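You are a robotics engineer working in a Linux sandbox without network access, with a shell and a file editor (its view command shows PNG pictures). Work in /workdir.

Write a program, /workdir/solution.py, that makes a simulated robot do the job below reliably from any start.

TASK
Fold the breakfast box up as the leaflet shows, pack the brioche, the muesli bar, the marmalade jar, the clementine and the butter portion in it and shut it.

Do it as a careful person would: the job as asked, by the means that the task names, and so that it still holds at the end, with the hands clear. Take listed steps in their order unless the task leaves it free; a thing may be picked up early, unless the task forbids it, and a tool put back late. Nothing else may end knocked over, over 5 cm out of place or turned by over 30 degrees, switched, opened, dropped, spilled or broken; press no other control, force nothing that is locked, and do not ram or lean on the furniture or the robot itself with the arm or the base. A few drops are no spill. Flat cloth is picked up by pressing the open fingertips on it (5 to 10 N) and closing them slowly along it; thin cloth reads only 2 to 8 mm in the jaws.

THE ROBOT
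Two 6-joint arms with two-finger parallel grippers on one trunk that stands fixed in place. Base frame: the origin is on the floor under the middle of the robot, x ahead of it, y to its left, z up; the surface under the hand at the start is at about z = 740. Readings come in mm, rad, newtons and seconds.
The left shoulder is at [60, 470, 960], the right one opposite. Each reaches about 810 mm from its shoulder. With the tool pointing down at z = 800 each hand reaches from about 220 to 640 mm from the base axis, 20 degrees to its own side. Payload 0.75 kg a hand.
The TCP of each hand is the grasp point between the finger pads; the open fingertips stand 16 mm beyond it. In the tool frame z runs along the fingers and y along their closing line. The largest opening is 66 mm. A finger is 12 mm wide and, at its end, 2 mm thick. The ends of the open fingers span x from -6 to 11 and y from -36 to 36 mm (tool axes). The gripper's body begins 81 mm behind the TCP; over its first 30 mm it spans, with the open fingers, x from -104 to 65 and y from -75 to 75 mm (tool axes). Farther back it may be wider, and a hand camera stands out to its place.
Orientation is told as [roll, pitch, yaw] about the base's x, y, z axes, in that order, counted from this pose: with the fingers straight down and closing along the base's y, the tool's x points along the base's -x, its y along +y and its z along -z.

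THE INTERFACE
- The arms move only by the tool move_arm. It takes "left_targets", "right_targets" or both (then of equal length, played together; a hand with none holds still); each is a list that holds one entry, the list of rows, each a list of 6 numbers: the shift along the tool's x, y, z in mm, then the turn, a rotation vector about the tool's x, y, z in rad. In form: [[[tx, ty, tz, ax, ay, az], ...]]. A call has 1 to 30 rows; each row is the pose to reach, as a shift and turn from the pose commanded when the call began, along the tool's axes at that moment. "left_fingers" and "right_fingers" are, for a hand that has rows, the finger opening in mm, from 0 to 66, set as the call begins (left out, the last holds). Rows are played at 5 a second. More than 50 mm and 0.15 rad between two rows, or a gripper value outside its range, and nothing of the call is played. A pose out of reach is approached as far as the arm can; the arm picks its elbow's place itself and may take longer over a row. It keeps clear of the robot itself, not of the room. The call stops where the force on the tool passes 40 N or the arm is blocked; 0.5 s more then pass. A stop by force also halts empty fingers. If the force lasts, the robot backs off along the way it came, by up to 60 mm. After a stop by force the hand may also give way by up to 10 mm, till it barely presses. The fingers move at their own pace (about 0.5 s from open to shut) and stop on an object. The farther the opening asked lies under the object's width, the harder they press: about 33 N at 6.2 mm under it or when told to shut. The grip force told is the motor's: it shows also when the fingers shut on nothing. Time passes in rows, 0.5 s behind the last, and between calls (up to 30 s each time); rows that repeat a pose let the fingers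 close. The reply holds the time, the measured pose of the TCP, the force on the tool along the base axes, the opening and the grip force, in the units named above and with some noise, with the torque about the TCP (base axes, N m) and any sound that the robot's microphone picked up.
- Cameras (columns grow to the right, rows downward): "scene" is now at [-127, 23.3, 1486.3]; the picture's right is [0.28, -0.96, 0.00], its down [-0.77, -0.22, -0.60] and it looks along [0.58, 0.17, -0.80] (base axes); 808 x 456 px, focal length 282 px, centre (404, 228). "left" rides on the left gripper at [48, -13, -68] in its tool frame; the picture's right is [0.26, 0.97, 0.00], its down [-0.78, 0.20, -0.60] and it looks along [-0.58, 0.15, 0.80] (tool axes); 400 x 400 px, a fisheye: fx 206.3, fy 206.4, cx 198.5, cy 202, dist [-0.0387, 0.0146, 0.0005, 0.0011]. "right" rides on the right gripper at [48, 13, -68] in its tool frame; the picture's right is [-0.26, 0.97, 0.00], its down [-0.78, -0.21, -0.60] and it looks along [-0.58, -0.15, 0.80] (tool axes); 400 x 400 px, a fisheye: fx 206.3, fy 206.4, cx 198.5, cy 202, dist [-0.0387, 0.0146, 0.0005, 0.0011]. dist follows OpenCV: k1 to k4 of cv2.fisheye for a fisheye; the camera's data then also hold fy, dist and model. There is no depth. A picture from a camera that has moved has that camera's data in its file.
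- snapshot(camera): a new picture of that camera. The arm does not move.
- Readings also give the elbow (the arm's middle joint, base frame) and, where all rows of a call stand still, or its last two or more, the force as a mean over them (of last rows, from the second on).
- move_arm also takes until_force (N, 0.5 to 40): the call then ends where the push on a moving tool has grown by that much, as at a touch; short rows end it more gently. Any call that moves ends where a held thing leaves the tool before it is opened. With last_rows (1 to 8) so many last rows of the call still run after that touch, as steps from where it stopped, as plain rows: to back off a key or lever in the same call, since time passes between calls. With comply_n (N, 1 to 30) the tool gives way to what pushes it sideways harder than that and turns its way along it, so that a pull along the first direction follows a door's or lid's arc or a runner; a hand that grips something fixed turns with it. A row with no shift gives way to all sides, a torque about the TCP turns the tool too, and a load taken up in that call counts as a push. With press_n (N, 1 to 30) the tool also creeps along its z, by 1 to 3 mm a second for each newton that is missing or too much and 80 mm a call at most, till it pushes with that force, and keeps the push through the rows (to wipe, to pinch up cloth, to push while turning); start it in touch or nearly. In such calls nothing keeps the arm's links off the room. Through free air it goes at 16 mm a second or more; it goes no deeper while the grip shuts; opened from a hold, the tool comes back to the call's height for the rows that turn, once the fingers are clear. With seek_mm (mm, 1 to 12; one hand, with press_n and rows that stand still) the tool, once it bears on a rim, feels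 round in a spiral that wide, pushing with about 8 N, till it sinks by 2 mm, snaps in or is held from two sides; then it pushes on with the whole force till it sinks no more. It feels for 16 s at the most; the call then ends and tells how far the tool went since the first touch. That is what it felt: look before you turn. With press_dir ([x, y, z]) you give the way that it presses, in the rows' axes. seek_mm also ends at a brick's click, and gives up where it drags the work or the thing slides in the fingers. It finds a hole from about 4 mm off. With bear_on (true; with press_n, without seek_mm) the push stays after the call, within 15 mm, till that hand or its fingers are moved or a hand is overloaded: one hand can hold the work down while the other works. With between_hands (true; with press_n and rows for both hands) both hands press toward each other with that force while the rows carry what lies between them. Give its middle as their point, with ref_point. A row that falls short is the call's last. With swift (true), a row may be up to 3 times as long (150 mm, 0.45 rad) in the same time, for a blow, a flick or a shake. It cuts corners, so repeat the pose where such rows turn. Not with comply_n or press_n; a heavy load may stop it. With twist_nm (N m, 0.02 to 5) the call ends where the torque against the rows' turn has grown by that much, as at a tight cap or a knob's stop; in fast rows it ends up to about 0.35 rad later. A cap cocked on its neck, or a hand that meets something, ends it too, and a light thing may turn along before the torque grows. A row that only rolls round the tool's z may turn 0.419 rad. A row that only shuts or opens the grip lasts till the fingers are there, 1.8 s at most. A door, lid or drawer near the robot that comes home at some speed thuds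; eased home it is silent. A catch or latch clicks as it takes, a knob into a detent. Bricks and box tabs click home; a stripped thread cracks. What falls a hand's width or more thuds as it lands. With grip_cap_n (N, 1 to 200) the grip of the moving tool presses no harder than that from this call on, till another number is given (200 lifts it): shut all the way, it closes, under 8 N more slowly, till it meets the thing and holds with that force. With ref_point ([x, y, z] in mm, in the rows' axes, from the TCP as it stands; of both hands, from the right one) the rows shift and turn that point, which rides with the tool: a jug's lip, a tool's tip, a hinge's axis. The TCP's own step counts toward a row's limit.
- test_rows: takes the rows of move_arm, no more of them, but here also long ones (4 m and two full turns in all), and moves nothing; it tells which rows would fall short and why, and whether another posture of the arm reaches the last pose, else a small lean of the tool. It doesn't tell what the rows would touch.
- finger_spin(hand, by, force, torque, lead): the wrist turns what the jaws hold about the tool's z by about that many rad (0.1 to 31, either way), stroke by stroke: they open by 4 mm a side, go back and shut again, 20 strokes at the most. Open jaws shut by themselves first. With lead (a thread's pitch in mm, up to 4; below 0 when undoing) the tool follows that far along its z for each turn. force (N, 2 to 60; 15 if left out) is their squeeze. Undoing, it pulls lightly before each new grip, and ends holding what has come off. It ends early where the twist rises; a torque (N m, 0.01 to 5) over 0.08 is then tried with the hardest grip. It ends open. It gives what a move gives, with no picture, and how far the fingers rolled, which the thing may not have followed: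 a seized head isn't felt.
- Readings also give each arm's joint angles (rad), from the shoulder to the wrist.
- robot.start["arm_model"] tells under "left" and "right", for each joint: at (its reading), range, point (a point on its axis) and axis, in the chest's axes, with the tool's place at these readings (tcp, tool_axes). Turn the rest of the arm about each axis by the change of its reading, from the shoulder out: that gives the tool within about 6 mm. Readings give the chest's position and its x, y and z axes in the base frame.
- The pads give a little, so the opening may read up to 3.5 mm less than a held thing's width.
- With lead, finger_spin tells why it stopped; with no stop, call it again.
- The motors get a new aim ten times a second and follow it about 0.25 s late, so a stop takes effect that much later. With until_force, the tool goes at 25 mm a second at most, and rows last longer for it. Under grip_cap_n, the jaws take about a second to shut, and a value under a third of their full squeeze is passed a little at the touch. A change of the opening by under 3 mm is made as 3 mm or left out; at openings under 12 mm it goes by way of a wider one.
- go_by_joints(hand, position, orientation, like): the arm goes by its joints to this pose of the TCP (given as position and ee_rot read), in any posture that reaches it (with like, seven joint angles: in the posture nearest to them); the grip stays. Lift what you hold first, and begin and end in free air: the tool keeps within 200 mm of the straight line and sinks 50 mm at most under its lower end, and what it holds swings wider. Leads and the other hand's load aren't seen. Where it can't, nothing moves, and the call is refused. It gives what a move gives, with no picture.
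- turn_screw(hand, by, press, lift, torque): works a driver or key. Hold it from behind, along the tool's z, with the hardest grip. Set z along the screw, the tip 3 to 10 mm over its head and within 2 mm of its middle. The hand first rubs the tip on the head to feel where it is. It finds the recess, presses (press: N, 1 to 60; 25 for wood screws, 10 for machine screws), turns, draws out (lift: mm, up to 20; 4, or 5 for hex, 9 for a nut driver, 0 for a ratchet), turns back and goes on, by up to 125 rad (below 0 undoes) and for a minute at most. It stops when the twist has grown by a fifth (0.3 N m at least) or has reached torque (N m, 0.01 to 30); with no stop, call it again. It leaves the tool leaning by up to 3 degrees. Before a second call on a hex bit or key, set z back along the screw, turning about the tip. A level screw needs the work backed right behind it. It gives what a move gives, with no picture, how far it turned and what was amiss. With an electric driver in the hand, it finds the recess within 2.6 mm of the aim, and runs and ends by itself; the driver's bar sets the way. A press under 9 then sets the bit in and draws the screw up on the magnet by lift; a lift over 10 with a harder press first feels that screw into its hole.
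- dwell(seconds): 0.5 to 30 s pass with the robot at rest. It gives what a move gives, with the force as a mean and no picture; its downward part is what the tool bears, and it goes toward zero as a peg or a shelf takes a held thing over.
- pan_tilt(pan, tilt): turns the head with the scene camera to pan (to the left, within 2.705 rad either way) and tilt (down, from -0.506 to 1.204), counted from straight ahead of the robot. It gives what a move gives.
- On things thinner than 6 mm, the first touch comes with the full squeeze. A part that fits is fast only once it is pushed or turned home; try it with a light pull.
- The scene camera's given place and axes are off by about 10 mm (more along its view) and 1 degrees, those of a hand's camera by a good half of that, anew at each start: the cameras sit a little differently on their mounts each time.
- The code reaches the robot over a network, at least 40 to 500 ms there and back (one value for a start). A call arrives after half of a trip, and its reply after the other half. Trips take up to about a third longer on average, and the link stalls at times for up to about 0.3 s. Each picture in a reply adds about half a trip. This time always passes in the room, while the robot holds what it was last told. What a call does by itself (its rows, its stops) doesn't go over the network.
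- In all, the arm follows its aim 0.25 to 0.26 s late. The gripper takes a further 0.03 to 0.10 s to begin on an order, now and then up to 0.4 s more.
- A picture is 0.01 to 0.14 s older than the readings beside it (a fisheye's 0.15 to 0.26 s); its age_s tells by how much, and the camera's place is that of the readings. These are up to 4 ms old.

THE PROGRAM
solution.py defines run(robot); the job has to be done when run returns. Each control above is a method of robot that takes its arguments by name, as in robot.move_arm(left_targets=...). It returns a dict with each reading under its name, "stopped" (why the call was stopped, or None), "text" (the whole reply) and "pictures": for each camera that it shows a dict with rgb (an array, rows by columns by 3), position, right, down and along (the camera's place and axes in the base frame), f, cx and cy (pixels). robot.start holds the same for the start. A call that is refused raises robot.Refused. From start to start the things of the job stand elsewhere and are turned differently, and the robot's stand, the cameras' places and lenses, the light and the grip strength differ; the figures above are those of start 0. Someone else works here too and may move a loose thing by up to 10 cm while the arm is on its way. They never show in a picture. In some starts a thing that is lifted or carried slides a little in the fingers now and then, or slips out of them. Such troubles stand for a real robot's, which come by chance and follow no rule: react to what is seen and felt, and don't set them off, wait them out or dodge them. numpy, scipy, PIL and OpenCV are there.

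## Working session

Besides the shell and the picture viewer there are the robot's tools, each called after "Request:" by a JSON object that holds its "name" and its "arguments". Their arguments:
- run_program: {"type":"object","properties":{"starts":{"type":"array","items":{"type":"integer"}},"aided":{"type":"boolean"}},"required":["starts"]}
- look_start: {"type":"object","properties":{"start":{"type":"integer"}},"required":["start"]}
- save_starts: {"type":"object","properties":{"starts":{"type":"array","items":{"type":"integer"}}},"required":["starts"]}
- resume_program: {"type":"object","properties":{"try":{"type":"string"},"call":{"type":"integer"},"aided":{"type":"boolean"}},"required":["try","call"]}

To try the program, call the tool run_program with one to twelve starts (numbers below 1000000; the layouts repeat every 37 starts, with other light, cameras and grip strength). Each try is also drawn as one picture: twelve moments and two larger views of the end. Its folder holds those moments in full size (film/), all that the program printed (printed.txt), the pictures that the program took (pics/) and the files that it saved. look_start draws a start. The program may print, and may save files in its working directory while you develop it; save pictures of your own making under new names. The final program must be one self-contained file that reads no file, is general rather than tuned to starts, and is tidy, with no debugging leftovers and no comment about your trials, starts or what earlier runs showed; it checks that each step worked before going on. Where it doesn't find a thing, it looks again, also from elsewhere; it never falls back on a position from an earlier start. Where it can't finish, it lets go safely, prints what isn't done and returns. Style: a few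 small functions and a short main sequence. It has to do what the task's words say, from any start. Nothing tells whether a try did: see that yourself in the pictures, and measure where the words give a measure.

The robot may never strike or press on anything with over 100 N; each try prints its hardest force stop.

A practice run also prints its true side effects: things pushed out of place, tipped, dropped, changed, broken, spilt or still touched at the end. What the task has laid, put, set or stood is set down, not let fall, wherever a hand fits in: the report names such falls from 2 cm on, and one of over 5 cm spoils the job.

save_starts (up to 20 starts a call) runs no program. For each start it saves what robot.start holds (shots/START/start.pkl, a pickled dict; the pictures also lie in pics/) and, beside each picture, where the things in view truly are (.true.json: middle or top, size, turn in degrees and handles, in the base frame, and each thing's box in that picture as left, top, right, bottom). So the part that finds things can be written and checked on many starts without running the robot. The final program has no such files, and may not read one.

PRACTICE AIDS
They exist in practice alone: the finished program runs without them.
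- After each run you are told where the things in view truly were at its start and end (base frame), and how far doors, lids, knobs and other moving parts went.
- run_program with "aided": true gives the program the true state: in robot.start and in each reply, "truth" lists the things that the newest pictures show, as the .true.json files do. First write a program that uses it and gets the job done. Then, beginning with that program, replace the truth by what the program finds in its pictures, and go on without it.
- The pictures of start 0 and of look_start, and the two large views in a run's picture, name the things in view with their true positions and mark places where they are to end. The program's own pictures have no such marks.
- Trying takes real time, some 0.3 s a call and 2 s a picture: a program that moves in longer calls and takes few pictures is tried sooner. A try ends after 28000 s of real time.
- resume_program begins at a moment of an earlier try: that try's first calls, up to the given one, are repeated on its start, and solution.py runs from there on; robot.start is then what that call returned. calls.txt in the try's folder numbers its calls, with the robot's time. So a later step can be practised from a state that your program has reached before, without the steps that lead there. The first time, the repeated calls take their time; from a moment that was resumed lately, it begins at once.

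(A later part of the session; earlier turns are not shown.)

View /tmp/o.png

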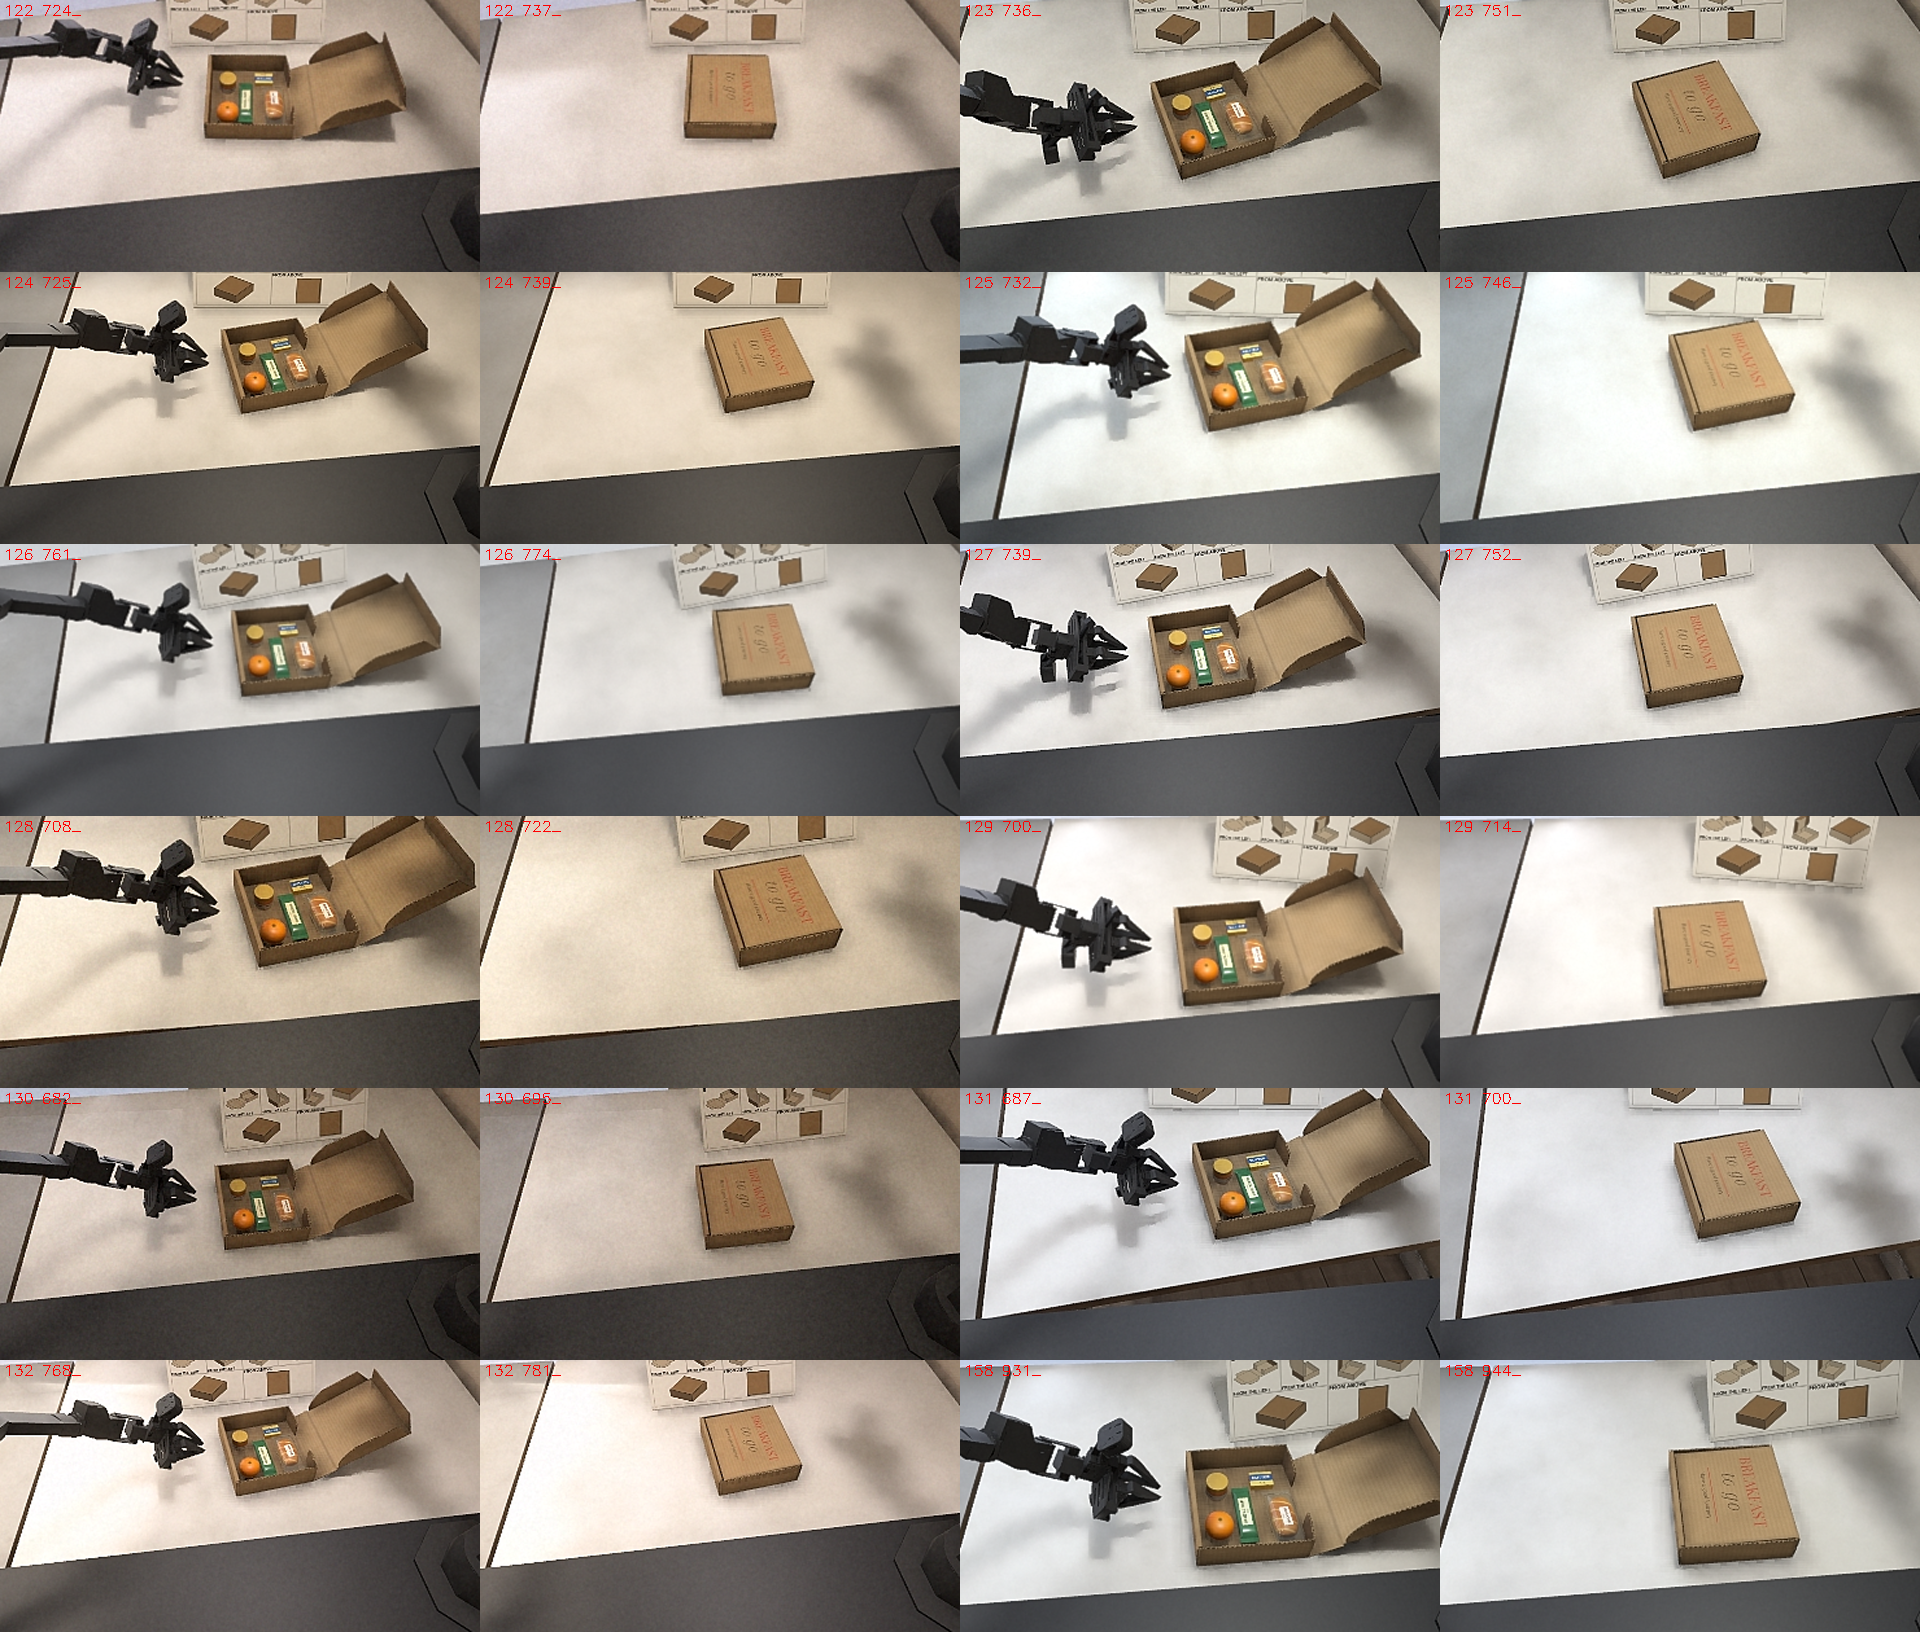

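```bash
cd /workdir; for d in runs/139_start*; do echo "== $d"; awk 'NF>4' $d/calls.txt | cut -c1-200 | head -12; done
```

```text
== runs/139_start122
== runs/139_start123
== runs/139_start124
== runs/139_start125
== runs/139_start126
== runs/139_start127
== runs/139_start128
== runs/139_start129
== runs/139_start130
== runs/139_start131
== runs/139_start132
== runs/139_start158
```

Request:
{"name": "run_program", "arguments": {"starts": [133,134,135,136,137,138,140,141,142,143,144,145]}}

```text
start 133: the program ran to its end; ended at 1919 s after 720 calls; force stops 0; side effects: none; picture: runs/140_start133/film.png
truly, at the start (base frame, mm): breakfast box middle [380.0, -331.0, 741.0], turned 166.0 degrees; brioche middle [354.0, 172.0, 757.0], turned -27.0 degrees; breakfast box inside top [380.0, -333.0, 743.0], turned 166.0 degrees; muesli bar middle [451.0, -13.0, 749.0], turned 54.0 degrees; marmalade jar middle [580.0, 3.0, 760.0], turned -98.0 degrees; clementine middle [472.0, 167.0, 759.0], turned -83.0 degrees; butter portion middle [221.0, 26.0, 748.0], turned -37.0 degrees; breakfast box inner wall middle [427.0, -147.0, 741.0], turned to -0.0 degrees (shut 90.0, open 0.0); breakfast box right front ear middle [284.0, -180.0, 741.0], turned to -0.0 degrees (shut 90.0, open 0.0); breakfast box wall top middle [419.0, -178.0, 741.0], turned to -0.0 degrees (shut 90.0, open 0.0); breakfast box front wall middle [411.0, -209.0, 741.0], turned to -0.0 degrees (shut 90.0, open 0.0); breakfast box right side middle [254.0, -299.0, 741.0], turned to 0.0 degrees (shut 90.0, open 0.0); breakfast box left front ear middle [537.0, -244.0, 741.0], turned to -0.0 degrees (shut 90.0, open 0.0); breakfast box left side middle [507.0, -363.0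, 741.0], turned to 0.0 degrees (shut 90.0, open 0.0); breakfast box back wall middle [350.0, -453.0, 741.0], turned to -0.0 degrees (shut 90.0, open 0.0); breakfast box right back ear middle [224.0, -418.0, 741.0], turned to 0.0 degrees (shut 90.0, open 0.0)
truly, at the end (base frame, mm): breakfast box inside top [418.0, -186.0, 743.0], turned -180.0 degrees; name card middle [349.0, 479.0, 766.0], turned -87.0 degrees; breakfast box back wall middle [418.0, -282.0, 771.0], turned to 87.9 degrees (shut 90.0, open 0.0); name card middle [301.0, 477.0, 766.0], turned -87.0 degrees; hopper lid middle [464.0, 503.0, 756.0], turned -87.0 degrees; breakfast box left back ear middle [491.0, -278.0, 771.0], turned to 89.5 degrees (shut 90.0, open 0.0); breakfast box right back ear middle [346.0, -278.0, 771.0], turned to 89.5 degrees (shut 90.0, open 0.0); card holder middle [325.0, 478.0, 748.0], turned -87.0 degrees; breakfast box lid middle [418.0, -191.0, 798.0], turned to 93.2 degrees (shut 90.0, open 0.0); cereal hopper middle [472.0, 636.0, 789.0], turned -87.0 degrees; cereal chute middle [361.0, 650.0, 782.0], turned -87.0 degrees; breakfast box left lid wing middle [516.0, -188.0, 775.0], turned to 89.6 degrees (shut 90.0, open 0.0); breakfast box right lid wing middle [321.0, -188.0, 775.0], turned to 89.0 degrees (shut 90.0, open 0.0); breakfast box left side middle [520.0, -184.0, 771.0], turned to 89.6 degrees (shut 90.0, open 0.0); breakfast box right side middle [317.0, -184.0, 771.0], turned to 89.7 degrees (shut 90.0, open 0.0); leaflet middle [731.0, -327.0, 873.0], turned -96.0 degrees
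truly, parts that move: breakfast box inner wall turns from 90 (shut) to 0 (open) degrees: -0 at the start, -1.9 to 115.2 on the way, 97 at the end; breakfast box right front ear turns from 90 (shut) to 0 (open) degrees: -0 at the start, -21.4 to 150 on the way, 89.6 at the end; breakfast box wall top turns from 90 (shut) to 0 (open) degrees: -0 at the start, -2.2 to 94 on the way, 82.2 at the end; breakfast box front wall turns from 90 (shut) to 0 (open) degrees: -0 at the start, -4.1 to 90.8 on the way, 89.6 at the end; breakfast box right side turns from 90 (shut) to 0 (open) degrees: 0 at the start, 0 to 144.9 on the way, 89.7 at the end; breakfast box left front ear turns from 90 (shut) to 0 (open) degrees: -0 at the start, -24.3 to 149.6 on the way, 89.6 at the end; breakfast box left side turns from 90 (shut) to 0 (open) degrees: 0 at the start, -0.2 to 146.6 on the way, 89.6 at the end; breakfast box back wall turns from 90 (shut) to 0 (open) degrees: -0 at the start, -1.4 to 90.4 on the way, 87.9 at the end
The box is folded, packed and shut.

start 134: the program ran to its end; ended at 1739 s after 671 calls; force stops 0; side effects: none; picture: runs/140_start134/film.png
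truly, at the start (base frame, mm): breakfast box middle [326.0, -124.0, 741.0], turned 170.0 degrees; brioche middle [585.0, 60.0, 757.0], turned -9.0 degrees; breakfast box inside top [326.0, -125.0, 743.0], turned 170.0 degrees; muesli bar middle [499.0, 195.0, 749.0], turned 29.0 degrees; marmalade jar middle [380.0, 283.0, 760.0], turned -49.0 degrees; clementine middle [608.0, 209.0, 759.0], turned 6.0 degrees; butter portion middle [249.0, 243.0, 748.0], turned 108.0 degrees; breakfast box inner wall middle [359.0, 63.0, 741.0], turned to -0.0 degrees (shut 90.0, open 0.0); breakfast box wall top middle [353.0, 32.0, 741.0], turned to -0.0 degrees (shut 90.0, open 0.0); breakfast box front wall middle [348.0, 0.0, 741.0], turned to -0.0 degrees (shut 90.0, open 0.0); breakfast box left side middle [455.0, -146.0, 741.0], turned to 0.0 degrees (shut 90.0, open 0.0); breakfast box right side middle [197.0, -101.0, 741.0], turned to 0.0 degrees (shut 90.0, open 0.0); breakfast box back wall middle [304.0, -248.0, 741.0], turned to -0.0 degrees (shut 90.0, open 0.0); breakfast box right front ear middle [218.0, 19.0, 741.0], turned to -0.0 degrees (shut 90.0, open 0.0); breakfast box left front ear middle [476.0, -25.0, 741.0], turned to -0.0 degrees (shut 90.0, open 0.0); breakfast box left back ear middle [433.0, -267.0, 741.0], turned to 0.0 degrees (shut 90.0, open 0.0)
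truly, at the end (base frame, mm): brioche middle [376.0, -226.0, 760.0], turned 0.0 degrees; breakfast box inside top [387.0, -165.0, 743.0], turned -179.0 degrees; breakfast box back wall middle [388.0, -261.0, 771.0], turned to 87.9 degrees (shut 90.0, open 0.0); breakfast box left back ear middle [461.0, -256.0, 771.0], turned to 89.5 degrees (shut 90.0, open 0.0); name card middle [437.0, 589.0, 766.0], turned -96.0 degrees; name card middle [389.0, 595.0, 766.0], turned -96.0 degrees; breakfast box right back ear middle [316.0, -258.0, 771.0], turned to 89.5 degrees (shut 90.0, open 0.0); breakfast box lid middle [387.0, -170.0, 797.0], turned to 93.4 degrees (shut 90.0, open 0.0); card holder middle [413.0, 592.0, 748.0], turned -96.0 degrees; leaflet middle [674.0, -274.0, 873.0], turned -97.0 degrees; hopper lid middle [554.0, 594.0, 756.0], turned -96.0 degrees; breakfast box left lid wing middle [485.0, -166.0, 774.0], turned to 88.3 degrees (shut 90.0, open 0.0); breakfast box left side middle [489.0, -162.0, 771.0], turned to 89.7 degrees (shut 90.0, open 0.0); breakfast box right lid wing middle [289.0, -169.0, 774.0], turned to 88.4 degrees (shut 90.0, open 0.0); breakfast box right side middle [285.0, -165.0, 771.0], turned to 89.6 degrees (shut 90.0, open 0.0)
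truly, parts that move: breakfast box inner wall turns from 90 (shut) to 0 (open) degrees: -0 at the start, -1.1 to 111.7 on the way, 94.4 at the end; breakfast box wall top turns from 90 (shut) to 0 (open) degrees: -0 at the start, -1.3 to 94.3 on the way, 84.9 at the end; breakfast box front wall turns from 90 (shut) to 0 (open) degrees: -0 at the start, -2.7 to 90.7 on the way, 89.5 at the end; breakfast box left side turns from 90 (shut) to 0 (open) degrees: 0 at the start, -0.1 to 146 on the way, 89.7 at the end; breakfast box right side turns from 90 (shut) to 0 (open) degrees: 0 at the start, -0.1 to 148.1 on the way, 89.6 at the end; breakfast box back wall turns from 90 (shut) to 0 (open) degrees: -0 at the start, -2 to 90.4 on the way, 87.9 at the end; breakfast box right front ear turns from 90 (shut) to 0 (open) degrees: -0 at the start, -28.2 to 149.8 on the way, 89.6 at the end; breakfast box left front ear turns from 90 (shut) to 0 (open) degrees: -0 at the start, -22.6 to 147.2 on the way, 89.6 at the end
The box is folded, packed and shut.

start 135: the program ran to its end; ended at 1748 s after 751 calls; force stops 0; side effects: none; picture: runs/140_start135/film.png
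truly, at the start (base frame, mm): breakfast box middle [406.0, -31.0, 741.0], turned 157.0 degrees; brioche middle [273.0, 241.0, 757.0], turned -112.0 degrees; breakfast box inside top [405.0, -33.0, 743.0], turned 157.0 degrees; muesli bar middle [464.0, 245.0, 749.0], turned -6.0 degrees; marmalade jar middle [608.0, 202.0, 760.0], turned -144.0 degrees; clementine middle [612.0, 114.0, 759.0], turned -157.0 degrees; butter portion middle [543.0, 386.0, 748.0], turned -70.0 degrees; breakfast box right side middle [286.0, 21.0, 741.0], turned to 0.0 degrees (shut 90.0, open 0.0); breakfast box right front ear middle [334.0, 133.0, 741.0], turned to -0.0 degrees (shut 90.0, open 0.0); breakfast box front wall middle [456.0, 85.0, 741.0], turned to -0.0 degrees (shut 90.0, open 0.0); breakfast box right back ear middle [238.0, -92.0, 741.0], turned to 0.0 degrees (shut 90.0, open 0.0); breakfast box back wall middle [356.0, -147.0, 741.0], turned to -0.0 degrees (shut 90.0, open 0.0); breakfast box wall top middle [468.0, 114.0, 741.0], turned to -0.0 degrees (shut 90.0, open 0.0); breakfast box inner wall middle [481.0, 144.0, 741.0], turned to -0.0 degrees (shut 90.0, open 0.0); breakfast box left side middle [526.0, -83.0, 741.0], turned to 0.0 degrees (shut 90.0, open 0.0); breakfast box left front ear middle [574.0, 30.0, 741.0], turned to -0.0 degrees (shut 90.0, open 0.0)
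truly, at the end (base frame, mm): breakfast box inside top [421.0, -130.0, 743.0], turned -174.0 degrees; breakfast box back wall middle [432.0, -226.0, 771.0], turned to 87.8 degrees (shut 90.0, open 0.0); breakfast box right back ear middle [360.0, -230.0, 771.0], turned to 89.5 degrees (shut 90.0, open 0.0); breakfast box left back ear middle [503.0, -213.0, 771.0], turned to 89.5 degrees (shut 90.0, open 0.0); breakfast box lid middle [422.0, -136.0, 799.0], turned to 92.3 degrees (shut 90.0, open 0.0); name card middle [352.0, 667.0, 766.0], turned -83.0 degrees; name card middle [304.0, 662.0, 766.0], turned -83.0 degrees; breakfast box right lid wing middle [325.0, -143.0, 776.0], turned to 89.8 degrees (shut 90.0, open 0.0); breakfast box right side middle [320.0, -140.0, 771.0], turned to 89.6 degrees (shut 90.0, open 0.0); card holder middle [328.0, 665.0, 748.0], turned -83.0 degrees; breakfast box left lid wing middle [518.0, -121.0, 776.0], turned to 90.7 degrees (shut 90.0, open 0.0); hopper lid middle [465.0, 698.0, 756.0], turned -83.0 degrees; breakfast box left side middle [522.0, -117.0, 771.0], turned to 89.6 degrees (shut 90.0, open 0.0)
truly, parts that move: breakfast box right side turns from 90 (shut) to 0 (open) degrees: 0 at the start, -0.6 to 144.8 on the way, 89.6 at the end; breakfast box right front ear turns from 90 (shut) to 0 (open) degrees: -0 at the start, -19.6 to 149.8 on the way, 89.6 at the end; breakfast box front wall turns from 90 (shut) to 0 (open) degrees: -0 at the start, -2.7 to 91.3 on the way, 89.6 at the end; breakfast box right back ear turns from 90 (shut) to 0 (open) degrees: 0 at the start, -21.4 to 150.2 on the way, 89.5 at the end; breakfast box back wall turns from 90 (shut) to 0 (open) degrees: -0 at the start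, -1.1 to 88 on the way, 87.8 at the end; breakfast box wall top turns from 90 (shut) to 0 (open) degrees: -0 at the start, -1.1 to 93.9 on the way, 79.4 at the end; breakfast box inner wall turns from 90 (shut) to 0 (open) degrees: -0 at the start, -0.9 to 119.4 on the way, 99.7 at the end; breakfast box left side turns from 90 (shut) to 0 (open) degrees: 0 at the start, -4.2 to 145.5 on the way, 89.6 at the end
The box is folded, packed and shut.

start 136: the program ran to its end; ended at 1829 s after 728 calls; force stops 1, the hardest at 40 N; side effects: none; picture: runs/140_start136/film.png
truly, at the start (base frame, mm): breakfast box middle [379.0, -175.0, 741.0], turned -168.0 degrees; brioche middle [342.0, 240.0, 757.0], turned 174.0 degrees; breakfast box inside top [380.0, -177.0, 743.0], turned -168.0 degrees; muesli bar middle [370.0, 100.0, 749.0], turned -168.0 degrees; marmalade jar middle [591.0, 244.0, 760.0], turned -67.0 degrees; clementine middle [520.0, 116.0, 759.0], turned 28.0 degrees; butter portion middle [505.0, 250.0, 748.0], turned -15.0 degrees; breakfast box right front ear middle [226.0, -82.0, 741.0], turned to -0.0 degrees (shut 90.0, open 0.0); breakfast box right side middle [251.0, -202.0, 741.0], turned to 0.0 degrees (shut 90.0, open 0.0); breakfast box front wall middle [354.0, -52.0, 741.0], turned to -0.0 degrees (shut 90.0, open 0.0); breakfast box wall top middle [347.0, -20.0, 741.0], turned to -0.0 degrees (shut 90.0, open 0.0); breakfast box inner wall middle [341.0, 11.0, 741.0], turned to -0.0 degrees (shut 90.0, open 0.0); breakfast box right back ear middle [276.0, -322.0, 741.0], turned to 0.0 degrees (shut 90.0, open 0.0); breakfast box left front ear middle [482.0, -28.0, 741.0], turned to -0.0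 degrees (shut 90.0, open 0.0); breakfast box back wall middle [405.0, -298.0, 741.0], turned to -0.0 degrees (shut 90.0, open 0.0); name card middle [442.0, 605.0, 766.0], turned -93.0 degrees
truly, at the end (base frame, mm): brioche middle [429.0, -234.0, 760.0], turned -173.0 degrees; breakfast box inside top [440.0, -175.0, 743.0], turned -173.0 degrees; breakfast box right back ear middle [380.0, -275.0, 771.0], turned to 89.5 degrees (shut 90.0, open 0.0); breakfast box back wall middle [452.0, -270.0, 771.0], turned to 87.9 degrees (shut 90.0, open 0.0); breakfast box left back ear middle [523.0, -257.0, 771.0], turned to 89.5 degrees (shut 90.0, open 0.0); name card middle [442.0, 605.0, 766.0], turned -93.0 degrees; breakfast box lid middle [441.0, -181.0, 797.0], turned to 93.6 degrees (shut 90.0, open 0.0); name card middle [394.0, 607.0, 766.0], turned -93.0 degrees; card holder middle [418.0, 606.0, 748.0], turned -93.0 degrees; breakfast box right lid wing middle [344.0, -190.0, 774.0], turned to 89.5 degrees (shut 90.0, open 0.0); breakfast box right side middle [339.0, -186.0, 771.0], turned to 89.6 degrees (shut 90.0, open 0.0); hopper lid middle [559.0, 617.0, 756.0], turned -93.0 degrees; breakfast box left lid wing middle [537.0, -166.0, 774.0], turned to 90.6 degrees (shut 90.0, open 0.0); breakfast box left side middle [541.0, -161.0, 771.0], turned to 89.6 degrees (shut 90.0, open 0.0); breakfast box wall top middle [429.0, -81.0, 800.0], turned to 81.2 degrees (shut 90.0, open 0.0)
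truly, parts that move: breakfast box right front ear turns from 90 (shut) to 0 (open) degrees: -0 at the start, -25 to 150.3 on the way, 89.6 at the end; breakfast box right side turns from 90 (shut) to 0 (open) degrees: 0 at the start, -0.1 to 146.3 on the way, 89.6 at the end; breakfast box front wall turns from 90 (shut) to 0 (open) degrees: -0 at the start, -4.5 to 90.7 on the way, 89.6 at the end; breakfast box wall top turns from 90 (shut) to 0 (open) degrees: -0 at the start, -2.4 to 92.2 on the way, 81.2 at the end; breakfast box inner wall turns from 90 (shut) to 0 (open) degrees: -0 at the start, -2.1 to 113.9 on the way, 98 at the end; breakfast box right back ear turns from 90 (shut) to 0 (open) degrees: 0 at the start, -23.7 to 149.5 on the way, 89.5 at the end; breakfast box left front ear turns from 90 (shut) to 0 (open) degrees: -0 at the start, -21.5 to 149.8 on the way, 89.6 at the end; breakfast box back wall turns from 90 (shut) to 0 (open) degrees: -0 at the start, -0.7 to 87.9 on the way, 87.9 at the end
The box is folded, packed and shut.

start 137: the program ran to its end; ended at 2111 s after 748 calls; force stops 0; side effects: none; picture: runs/140_start137/film.png
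truly, at the start (base frame, mm): breakfast box middle [423.0, -117.0, 741.0], turned 168.0 degrees; brioche middle [413.0, 219.0, 757.0], turned -7.0 degrees; breakfast box inside top [422.0, -119.0, 743.0], turned 168.0 degrees; muesli bar middle [411.0, 337.0, 749.0], turned 127.0 degrees; marmalade jar middle [664.0, 177.0, 760.0], turned 74.0 degrees; clementine middle [554.0, 393.0, 759.0], turned 70.0 degrees; butter portion middle [271.0, 197.0, 748.0], turned 11.0 degrees; breakfast box right front ear middle [320.0, 30.0, 741.0], turned to -0.0 degrees (shut 90.0, open 0.0); breakfast box right side middle [295.0, -90.0, 741.0], turned to 0.0 degrees (shut 90.0, open 0.0); breakfast box front wall middle [449.0, 6.0, 741.0], turned to -0.0 degrees (shut 90.0, open 0.0); breakfast box wall top middle [455.0, 38.0, 741.0], turned to -0.0 degrees (shut 90.0, open 0.0); breakfast box inner wall middle [462.0, 69.0, 741.0], turned to -0.0 degrees (shut 90.0, open 0.0); breakfast box right back ear middle [270.0, -210.0, 741.0], turned to 0.0 degrees (shut 90.0, open 0.0); breakfast box back wall middle [397.0, -240.0, 741.0], turned to -0.0 degrees (shut 90.0, open 0.0); breakfast box left front ear middle [576.0, -24.0, 741.0], turned to -0.0 degrees (shut 90.0, open 0.0); breakfast box left side middle [551.0, -144.0, 741.0], turned to 0.0 degrees (shut 90.0, open 0.0)
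truly, at the end (base frame, mm): brioche middle [396.0, -154.0, 760.0], turned -13.0 degrees; breakfast box inside top [428.0, -103.0, 743.0], turned 167.0 degrees; breakfast box left back ear middle [477.0, -209.0, 771.0], turned to 89.5 degrees (shut 90.0, open 0.0); breakfast box back wall middle [406.0, -196.0, 771.0], turned to 87.9 degrees (shut 90.0, open 0.0); breakfast box right back ear middle [336.0, -176.0, 771.0], turned to 89.5 degrees (shut 90.0, open 0.0); breakfast box lid middle [427.0, -108.0, 797.0], turned to 93.7 degrees (shut 90.0, open 0.0); name card middle [376.0, 701.0, 766.0], turned -85.0 degrees; name card middle [328.0, 696.0, 766.0], turned -85.0 degrees; breakfast box left lid wing middle [522.0, -128.0, 774.0], turned to 88.2 degrees (shut 90.0, open 0.0); breakfast box left side middle [527.0, -125.0, 771.0], turned to 89.6 degrees (shut 90.0, open 0.0); card holder middle [352.0, 699.0, 748.0], turned -85.0 degrees
truly, parts that move: breakfast box right front ear turns from 90 (shut) to 0 (open) degrees: -0 at the start, -21.9 to 149.3 on the way, 89.6 at the end; breakfast box right side turns from 90 (shut) to 0 (open) degrees: 0 at the start, -0.2 to 145.7 on the way, 89.6 at the end; breakfast box front wall turns from 90 (shut) to 0 (open) degrees: -0 at the start, -2.9 to 91 on the way, 89.7 at the end; breakfast box wall top turns from 90 (shut) to 0 (open) degrees: -0 at the start, -1.1 to 92.8 on the way, 75.4 at the end; breakfast box inner wall turns from 90 (shut) to 0 (open) degrees: -0 at the start, -0.8 to 121.5 on the way, 103.7 at the end; breakfast box right back ear turns from 90 (shut) to 0 (open) degrees: 0 at the start, -23.5 to 149.3 on the way, 89.5 at the end; breakfast box back wall turns from 90 (shut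) to 0 (open) degrees: -0 at the start, -1.5 to 90.4 on the way, 87.9 at the end; breakfast box left front ear turns from 90 (shut) to 0 (open) degrees: -0 at the start, -19.8 to 144.5 on the way, 89.6 at the end
The box is folded, packed and shut.

start 138: the program ran to its end; ended at 1628 s after 676 calls; force stops 0; side effects: none; picture: runs/140_start138/film.png
truly, at the start (base frame, mm): breakfast box middle [444.0, -135.0, 741.0], turned 151.0 degrees; brioche middle [430.0, 244.0, 757.0], turned 165.0 degrees; breakfast box inside top [444.0, -136.0, 743.0], turned 151.0 degrees; muesli bar middle [661.0, 137.0, 749.0], turned 161.0 degrees; marmalade jar middle [343.0, 110.0, 760.0], turned 3.0 degrees; clementine middle [560.0, 228.0, 759.0], turned 159.0 degrees; butter portion middle [452.0, 152.0, 748.0], turned -124.0 degrees; breakfast box right side middle [330.0, -71.0, 741.0], turned to 0.0 degrees (shut 90.0, open 0.0); breakfast box right back ear middle [271.0, -178.0, 741.0], turned to 0.0 degrees (shut 90.0, open 0.0); breakfast box right front ear middle [390.0, 36.0, 741.0], turned to -0.0 degrees (shut 90.0, open 0.0); breakfast box back wall middle [383.0, -245.0, 741.0], turned to -0.0 degrees (shut 90.0, open 0.0); breakfast box front wall middle [506.0, -25.0, 741.0], turned to -0.0 degrees (shut 90.0, open 0.0); breakfast box wall top middle [522.0, 3.0, 741.0], turned to -0.0 degrees (shut 90.0, open 0.0); breakfast box inner wall middle [537.0, 31.0, 741.0], turned to -0.0 degrees (shut 90.0, open 0.0); breakfast box right lid wing middle [218.0, -294.0, 741.0], turned to 0.0 degrees (shut 90.0, open 0.0); breakfast box left side middle [559.0, -199.0, 741.0], turned to 0.0 degrees (shut 90.0, open 0.0)
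truly, at the end (base frame, mm): breakfast box inside top [438.0, -170.0, 743.0], turned -173.0 degrees; breakfast box back wall middle [450.0, -266.0, 771.0], turned to 87.9 degrees (shut 90.0, open 0.0); breakfast box right back ear middle [377.0, -270.0, 771.0], turned to 89.5 degrees (shut 90.0, open 0.0); breakfast box left back ear middle [521.0, -253.0, 771.0], turned to 89.5 degrees (shut 90.0, open 0.0); breakfast box lid middle [439.0, -176.0, 797.0], turned to 93.8 degrees (shut 90.0, open 0.0); name card middle [416.0, 626.0, 766.0], turned -88.0 degrees; name card middle [368.0, 624.0, 766.0], turned -88.0 degrees; breakfast box right lid wing middle [342.0, -185.0, 774.0], turned to 89.0 degrees (shut 90.0, open 0.0); card holder middle [392.0, 625.0, 748.0], turned -88.0 degrees; breakfast box right side middle [337.0, -181.0, 771.0], turned to 89.6 degrees (shut 90.0, open 0.0); breakfast box left lid wing middle [535.0, -161.0, 774.0], turned to 88.6 degrees (shut 90.0, open 0.0); breakfast box left side middle [539.0, -156.0, 771.0], turned to 89.6 degrees (shut 90.0, open 0.0); hopper lid middle [531.0, 648.0, 756.0], turned -88.0 degrees; breakfast box wall top middle [426.0, -76.0, 800.0], turned to 80.8 degrees (shut 90.0, open 0.0)
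truly, parts that move: breakfast box right side turns from 90 (shut) to 0 (open) degrees: 0 at the start, -0.9 to 145.2 on the way, 89.6 at the end; breakfast box right back ear turns from 90 (shut) to 0 (open) degrees: 0 at the start, -22.2 to 149.6 on the way, 89.5 at the end; breakfast box right front ear turns from 90 (shut) to 0 (open) degrees: -0 at the start, -20.4 to 149.9 on the way, 89.6 at the end; breakfast box back wall turns from 90 (shut) to 0 (open) degrees: -0 at the start, -1.3 to 88.2 on the way, 87.9 at the end; breakfast box front wall turns from 90 (shut) to 0 (open) degrees: -0 at the start, -2 to 90.8 on the way, 89.6 at the end; breakfast box wall top turns from 90 (shut) to 0 (open) degrees: -0 at the start, -0.6 to 91.9 on the way, 80.8 at the end; breakfast box inner wall turns from 90 (shut) to 0 (open) degrees: -0 at the start, -0.4 to 116.8 on the way, 98.4 at the end; breakfast box right lid wing turns from 90 (shut) to 0 (open) degrees: 0 at the start, 0 to 150.6 on the way, 89 at the end
The box is folded, packed and shut.

start 140: the program ran to its end; ended at 1760 s after 726 calls; force stops 1, the hardest at 40 N; side effects: none; picture: runs/140_start140/film.png
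truly, at the start (base frame, mm): breakfast box middle [432.0, -232.0, 741.0], turned 171.0 degrees; brioche middle [317.0, 50.0, 757.0], turned -101.0 degrees; breakfast box inside top [432.0, -233.0, 743.0], turned 171.0 degrees; muesli bar middle [415.0, 135.0, 749.0], turned 89.0 degrees; marmalade jar middle [489.0, 151.0, 760.0], turned 106.0 degrees; clementine middle [597.0, 176.0, 759.0], turned -37.0 degrees; butter portion middle [271.0, 152.0, 748.0], turned -176.0 degrees; breakfast box right front ear middle [322.0, -91.0, 741.0], turned to -0.0 degrees (shut 90.0, open 0.0); breakfast box right side middle [303.0, -212.0, 741.0], turned to 0.0 degrees (shut 90.0, open 0.0); breakfast box front wall middle [451.0, -107.0, 741.0], turned to -0.0 degrees (shut 90.0, open 0.0); breakfast box wall top middle [456.0, -75.0, 741.0], turned to -0.0 degrees (shut 90.0, open 0.0); breakfast box inner wall middle [461.0, -44.0, 741.0], turned to -0.0 degrees (shut 90.0, open 0.0); breakfast box right back ear middle [285.0, -333.0, 741.0], turned to 0.0 degrees (shut 90.0, open 0.0); name card middle [370.0, 572.0, 766.0], turned -87.0 degrees; name card middle [322.0, 569.0, 766.0], turned -87.0 degrees; card holder middle [346.0, 570.0, 748.0], turned -87.0 degrees
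truly, at the end (base frame, mm): breakfast box inside top [436.0, -169.0, 743.0], turned -174.0 degrees; breakfast box back wall middle [446.0, -264.0, 771.0], turned to 87.9 degrees (shut 90.0, open 0.0); breakfast box right back ear middle [374.0, -267.0, 771.0], turned to 89.5 degrees (shut 90.0, open 0.0); name card middle [370.0, 572.0, 766.0], turned -87.0 degrees; breakfast box left back ear middle [518.0, -252.0, 771.0], turned to 89.5 degrees (shut 90.0, open 0.0); name card middle [322.0, 569.0, 766.0], turned -87.0 degrees; breakfast box lid middle [437.0, -174.0, 796.0], turned to 94.1 degrees (shut 90.0, open 0.0); card holder middle [346.0, 570.0, 748.0], turned -87.0 degrees; hopper lid middle [485.0, 595.0, 756.0], turned -87.0 degrees; breakfast box right lid wing middle [340.0, -181.0, 773.0], turned to 90.0 degrees (shut 90.0, open 0.0); breakfast box right side middle [335.0, -178.0, 771.0], turned to 89.6 degrees (shut 90.0, open 0.0); breakfast box left lid wing middle [533.0, -161.0, 773.0], turned to 89.6 degrees (shut 90.0, open 0.0); breakfast box left side middle [537.0, -156.0, 771.0], turned to 89.6 degrees (shut 90.0, open 0.0); cereal hopper middle [493.0, 728.0, 789.0], turned -87.0 degrees; breakfast box wall top middle [426.0, -74.0, 800.0], turned to 81.8 degrees (shut 90.0, open 0.0); cereal chute middle [382.0, 742.0, 782.0], turned -87.0 degrees
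truly, parts that move: breakfast box right front ear turns from 90 (shut) to 0 (open) degrees: -0 at the start, -27.6 to 149.4 on the way, 89.6 at the end; breakfast box right side turns from 90 (shut) to 0 (open) degrees: 0 at the start, -0.1 to 147.3 on the way, 89.6 at the end; breakfast box front wall turns from 90 (shut) to 0 (open) degrees: -0 at the start, -2.1 to 90.7 on the way, 89.6 at the end; breakfast box wall top turns from 90 (shut) to 0 (open) degrees: -0 at the start, -0.4 to 93.2 on the way, 81.8 at the end; breakfast box inner wall turns from 90 (shut) to 0 (open) degrees: -0 at the start, -0.2 to 117.3 on the way, 97.4 at the end; breakfast box right back ear turns from 90 (shut) to 0 (open) degrees: 0 at the start, -26.5 to 149.3 on the way, 89.5 at the end; breakfast box back wall turns from 90 (shut) to 0 (open) degrees: -0 at the start, -2.5 to 88.1 on the way, 87.9 at the end; breakfast box lid turns from 90 (shut) to 0 (open) degrees: 0 at the start, -8.8 to 94.1 on the way, 94.1 at the end
The box is folded, packed and shut.

start 141: the program ran to its end; ended at 1987 s after 746 calls; force stops 1, the hardest at 40 N; side effects: none; picture: runs/140_start141/film.png
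truly, at the start (base frame, mm): breakfast box middle [364.0, -286.0, 741.0], turned 152.0 degrees; brioche middle [318.0, 40.0, 757.0], turned 83.0 degrees; breakfast box inside top [363.0, -288.0, 743.0], turned 152.0 degrees; muesli bar middle [444.0, 91.0, 749.0], turned 109.0 degrees; marmalade jar middle [627.0, 123.0, 760.0], turned -54.0 degrees; clementine middle [531.0, -10.0, 759.0], turned -69.0 degrees; butter portion middle [407.0, -8.0, 748.0], turned -161.0 degrees; breakfast box front wall middle [423.0, -175.0, 741.0], turned to -0.0 degrees (shut 90.0, open 0.0); breakfast box wall top middle [438.0, -146.0, 741.0], turned to -0.0 degrees (shut 90.0, open 0.0); breakfast box right front ear middle [306.0, -117.0, 741.0], turned to -0.0 degrees (shut 90.0, open 0.0); breakfast box right side middle [248.0, -225.0, 741.0], turned to 0.0 degrees (shut 90.0, open 0.0); breakfast box inner wall middle [453.0, -118.0, 741.0], turned to -0.0 degrees (shut 90.0, open 0.0); breakfast box left front ear middle [536.0, -239.0, 741.0], turned to -0.0 degrees (shut 90.0, open 0.0); breakfast box left side middle [479.0, -347.0, 741.0], turned to 0.0 degrees (shut 90.0, open 0.0); breakfast box back wall middle [305.0, -397.0, 741.0], turned to -0.0 degrees (shut 90.0, open 0.0); breakfast box right back ear middle [191.0, -334.0, 741.0], turned to 0.0 degrees (shut 90.0, open 0.0)
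truly, at the end (base frame, mm): breakfast box middle [445.0, -206.0, 741.0], turned 179.0 degrees; brioche middle [426.0, -272.0, 760.0], turned -4.0 degrees; breakfast box inside top [445.0, -208.0, 743.0], turned 179.0 degrees; muesli bar middle [434.0, -207.0, 752.0], turned -3.0 degrees; marmalade jar middle [490.0, -161.0, 763.0], turned 129.0 degrees; clementine middle [405.0, -160.0, 762.0], turned 26.0 degrees; butter portion middle [507.0, -248.0, 751.0], turned -92.0 degrees; name card middle [418.0, 506.0, 766.0], turned -96.0 degrees; breakfast box back wall middle [443.0, -304.0, 771.0], turned to 87.9 degrees (shut 90.0, open 0.0); name card middle [465.0, 502.0, 766.0], turned -96.0 degrees; breakfast box right back ear middle [371.0, -298.0, 771.0], turned to 89.5 degrees (shut 90.0, open 0.0); breakfast box left back ear middle [516.0, -301.0, 771.0], turned to 89.5 degrees (shut 90.0, open 0.0); card holder middle [442.0, 504.0, 748.0], turned -96.0 degrees; breakfast box lid middle [445.0, -213.0, 798.0], turned to 93.3 degrees (shut 90.0, open 0.0); breakfast box right lid wing middle [348.0, -208.0, 774.0], turned to 90.8 degrees (shut 90.0, open 0.0); hopper lid middle [583.0, 507.0, 756.0], turned -96.0 degrees
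truly, parts that move: breakfast box front wall turns from 90 (shut) to 0 (open) degrees: -0 at the start, -2.5 to 91.3 on the way, 89.7 at the end; breakfast box wall top turns from 90 (shut) to 0 (open) degrees: -0 at the start, -0.9 to 94.1 on the way, 76.6 at the end; breakfast box right front ear turns from 90 (shut) to 0 (open) degrees: -0 at the start, -25 to 150.4 on the way, 89.6 at the end; breakfast box right side turns from 90 (shut) to 0 (open) degrees: 0 at the start, -0.3 to 146.2 on the way, 89.6 at the end; breakfast box inner wall turns from 90 (shut) to 0 (open) degrees: -0 at the start, -0.7 to 120 on the way, 102.5 at the end; breakfast box left front ear turns from 90 (shut) to 0 (open) degrees: -0 at the start, -24.5 to 149.5 on the way, 89.6 at the end; breakfast box left side turns from 90 (shut) to 0 (open) degrees: 0 at the start, -0.1 to 146.7 on the way, 89.6 at the end; breakfast box back wall turns from 90 (shut) to 0 (open) degrees: -0 at the start, -0.8 to 87.9 on the way, 87.9 at the end
The box is folded, packed and shut.

start 142: the program ran to its end; ended at 1889 s after 786 calls; force stops 0; side effects: none; picture: runs/140_start142/film.png
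truly, at the start (base frame, mm): breakfast box middle [419.0, -119.0, 741.0], turned -162.0 degrees; brioche middle [455.0, 224.0, 757.0], turned -90.0 degrees; breakfast box inside top [419.0, -120.0, 743.0], turned -162.0 degrees; muesli bar middle [647.0, 191.0, 749.0], turned -177.0 degrees; marmalade jar middle [519.0, 369.0, 760.0], turned 130.0 degrees; clementine middle [317.0, 364.0, 759.0], turned 117.0 degrees; butter portion middle [259.0, 217.0, 748.0], turned 110.0 degrees; breakfast box inner wall middle [361.0, 62.0, 741.0], turned to -0.0 degrees (shut 90.0, open 0.0); breakfast box right front ear middle [257.0, -42.0, 741.0], turned to -0.0 degrees (shut 90.0, open 0.0); breakfast box front wall middle [380.0, 1.0, 741.0], turned to -0.0 degrees (shut 90.0, open 0.0); breakfast box wall top middle [370.0, 32.0, 741.0], turned to -0.0 degrees (shut 90.0, open 0.0); breakfast box right side middle [294.0, -159.0, 741.0], turned to 0.0 degrees (shut 90.0, open 0.0); breakfast box left front ear middle [505.0, 38.0, 741.0], turned to -0.0 degrees (shut 90.0, open 0.0); breakfast box right back ear middle [332.0, -275.0, 741.0], turned to 0.0 degrees (shut 90.0, open 0.0); breakfast box left side middle [543.0, -79.0, 741.0], turned to 0.0 degrees (shut 90.0, open 0.0); breakfast box back wall middle [457.0, -239.0, 741.0], turned to -0.0 degrees (shut 90.0, open 0.0)
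truly, at the end (base frame, mm): breakfast box middle [399.0, -89.0, 741.0], turned -174.0 degrees; brioche middle [388.0, -146.0, 760.0], turned 5.0 degrees; breakfast box inside top [399.0, -91.0, 743.0], turned -174.0 degrees; muesli bar middle [391.0, -87.0, 752.0], turned 6.0 degrees; marmalade jar middle [438.0, -35.0, 763.0], turned 45.0 degrees; clementine middle [352.0, -41.0, 762.0], turned -147.0 degrees; butter portion middle [467.0, -123.0, 751.0], turned 97.0 degrees; breakfast box back wall middle [409.0, -186.0, 771.0], turned to 87.9 degrees (shut 90.0, open 0.0); breakfast box right back ear middle [337.0, -190.0, 771.0], turned to 89.5 degrees (shut 90.0, open 0.0); breakfast box left back ear middle [480.0, -174.0, 771.0], turned to 89.5 degrees (shut 90.0, open 0.0); breakfast box lid middle [399.0, -96.0, 798.0], turned to 93.2 degrees (shut 90.0, open 0.0); name card middle [385.0, 703.0, 766.0], turned -87.0 degrees; name card middle [337.0, 701.0, 766.0], turned -87.0 degrees; card holder middle [361.0, 702.0, 748.0], turned -87.0 degrees
truly, parts that move: breakfast box inner wall turns from 90 (shut) to 0 (open) degrees: -0 at the start, -0.6 to 116.1 on the way, 99.8 at the end; breakfast box right front ear turns from 90 (shut) to 0 (open) degrees: -0 at the start, -20.8 to 149.6 on the way, 89.6 at the end; breakfast box front wall turns from 90 (shut) to 0 (open) degrees: -0 at the start, -2.3 to 91.1 on the way, 89.6 at the end; breakfast box wall top turns from 90 (shut) to 0 (open) degrees: -0 at the start, -0.8 to 92.7 on the way, 79.3 at the end; breakfast box right side turns from 90 (shut) to 0 (open) degrees: 0 at the start, 0 to 145.3 on the way, 89.6 at the end; breakfast box left front ear turns from 90 (shut) to 0 (open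) degrees: -0 at the start, -23.1 to 147.9 on the way, 89.6 at the end; breakfast box right back ear turns from 90 (shut) to 0 (open) degrees: 0 at the start, -22.6 to 149.3 on the way, 89.5 at the end; breakfast box left side turns from 90 (shut) to 0 (open) degrees: 0 at the start, -0.2 to 146.2 on the way, 89.6 at the end
The box is folded, packed and shut.

start 143: the program ran to its end; ended at 3991 s after 1731 calls; force stops 1, the hardest at 40 N; side effects: none; picture: runs/140_start143/film.png
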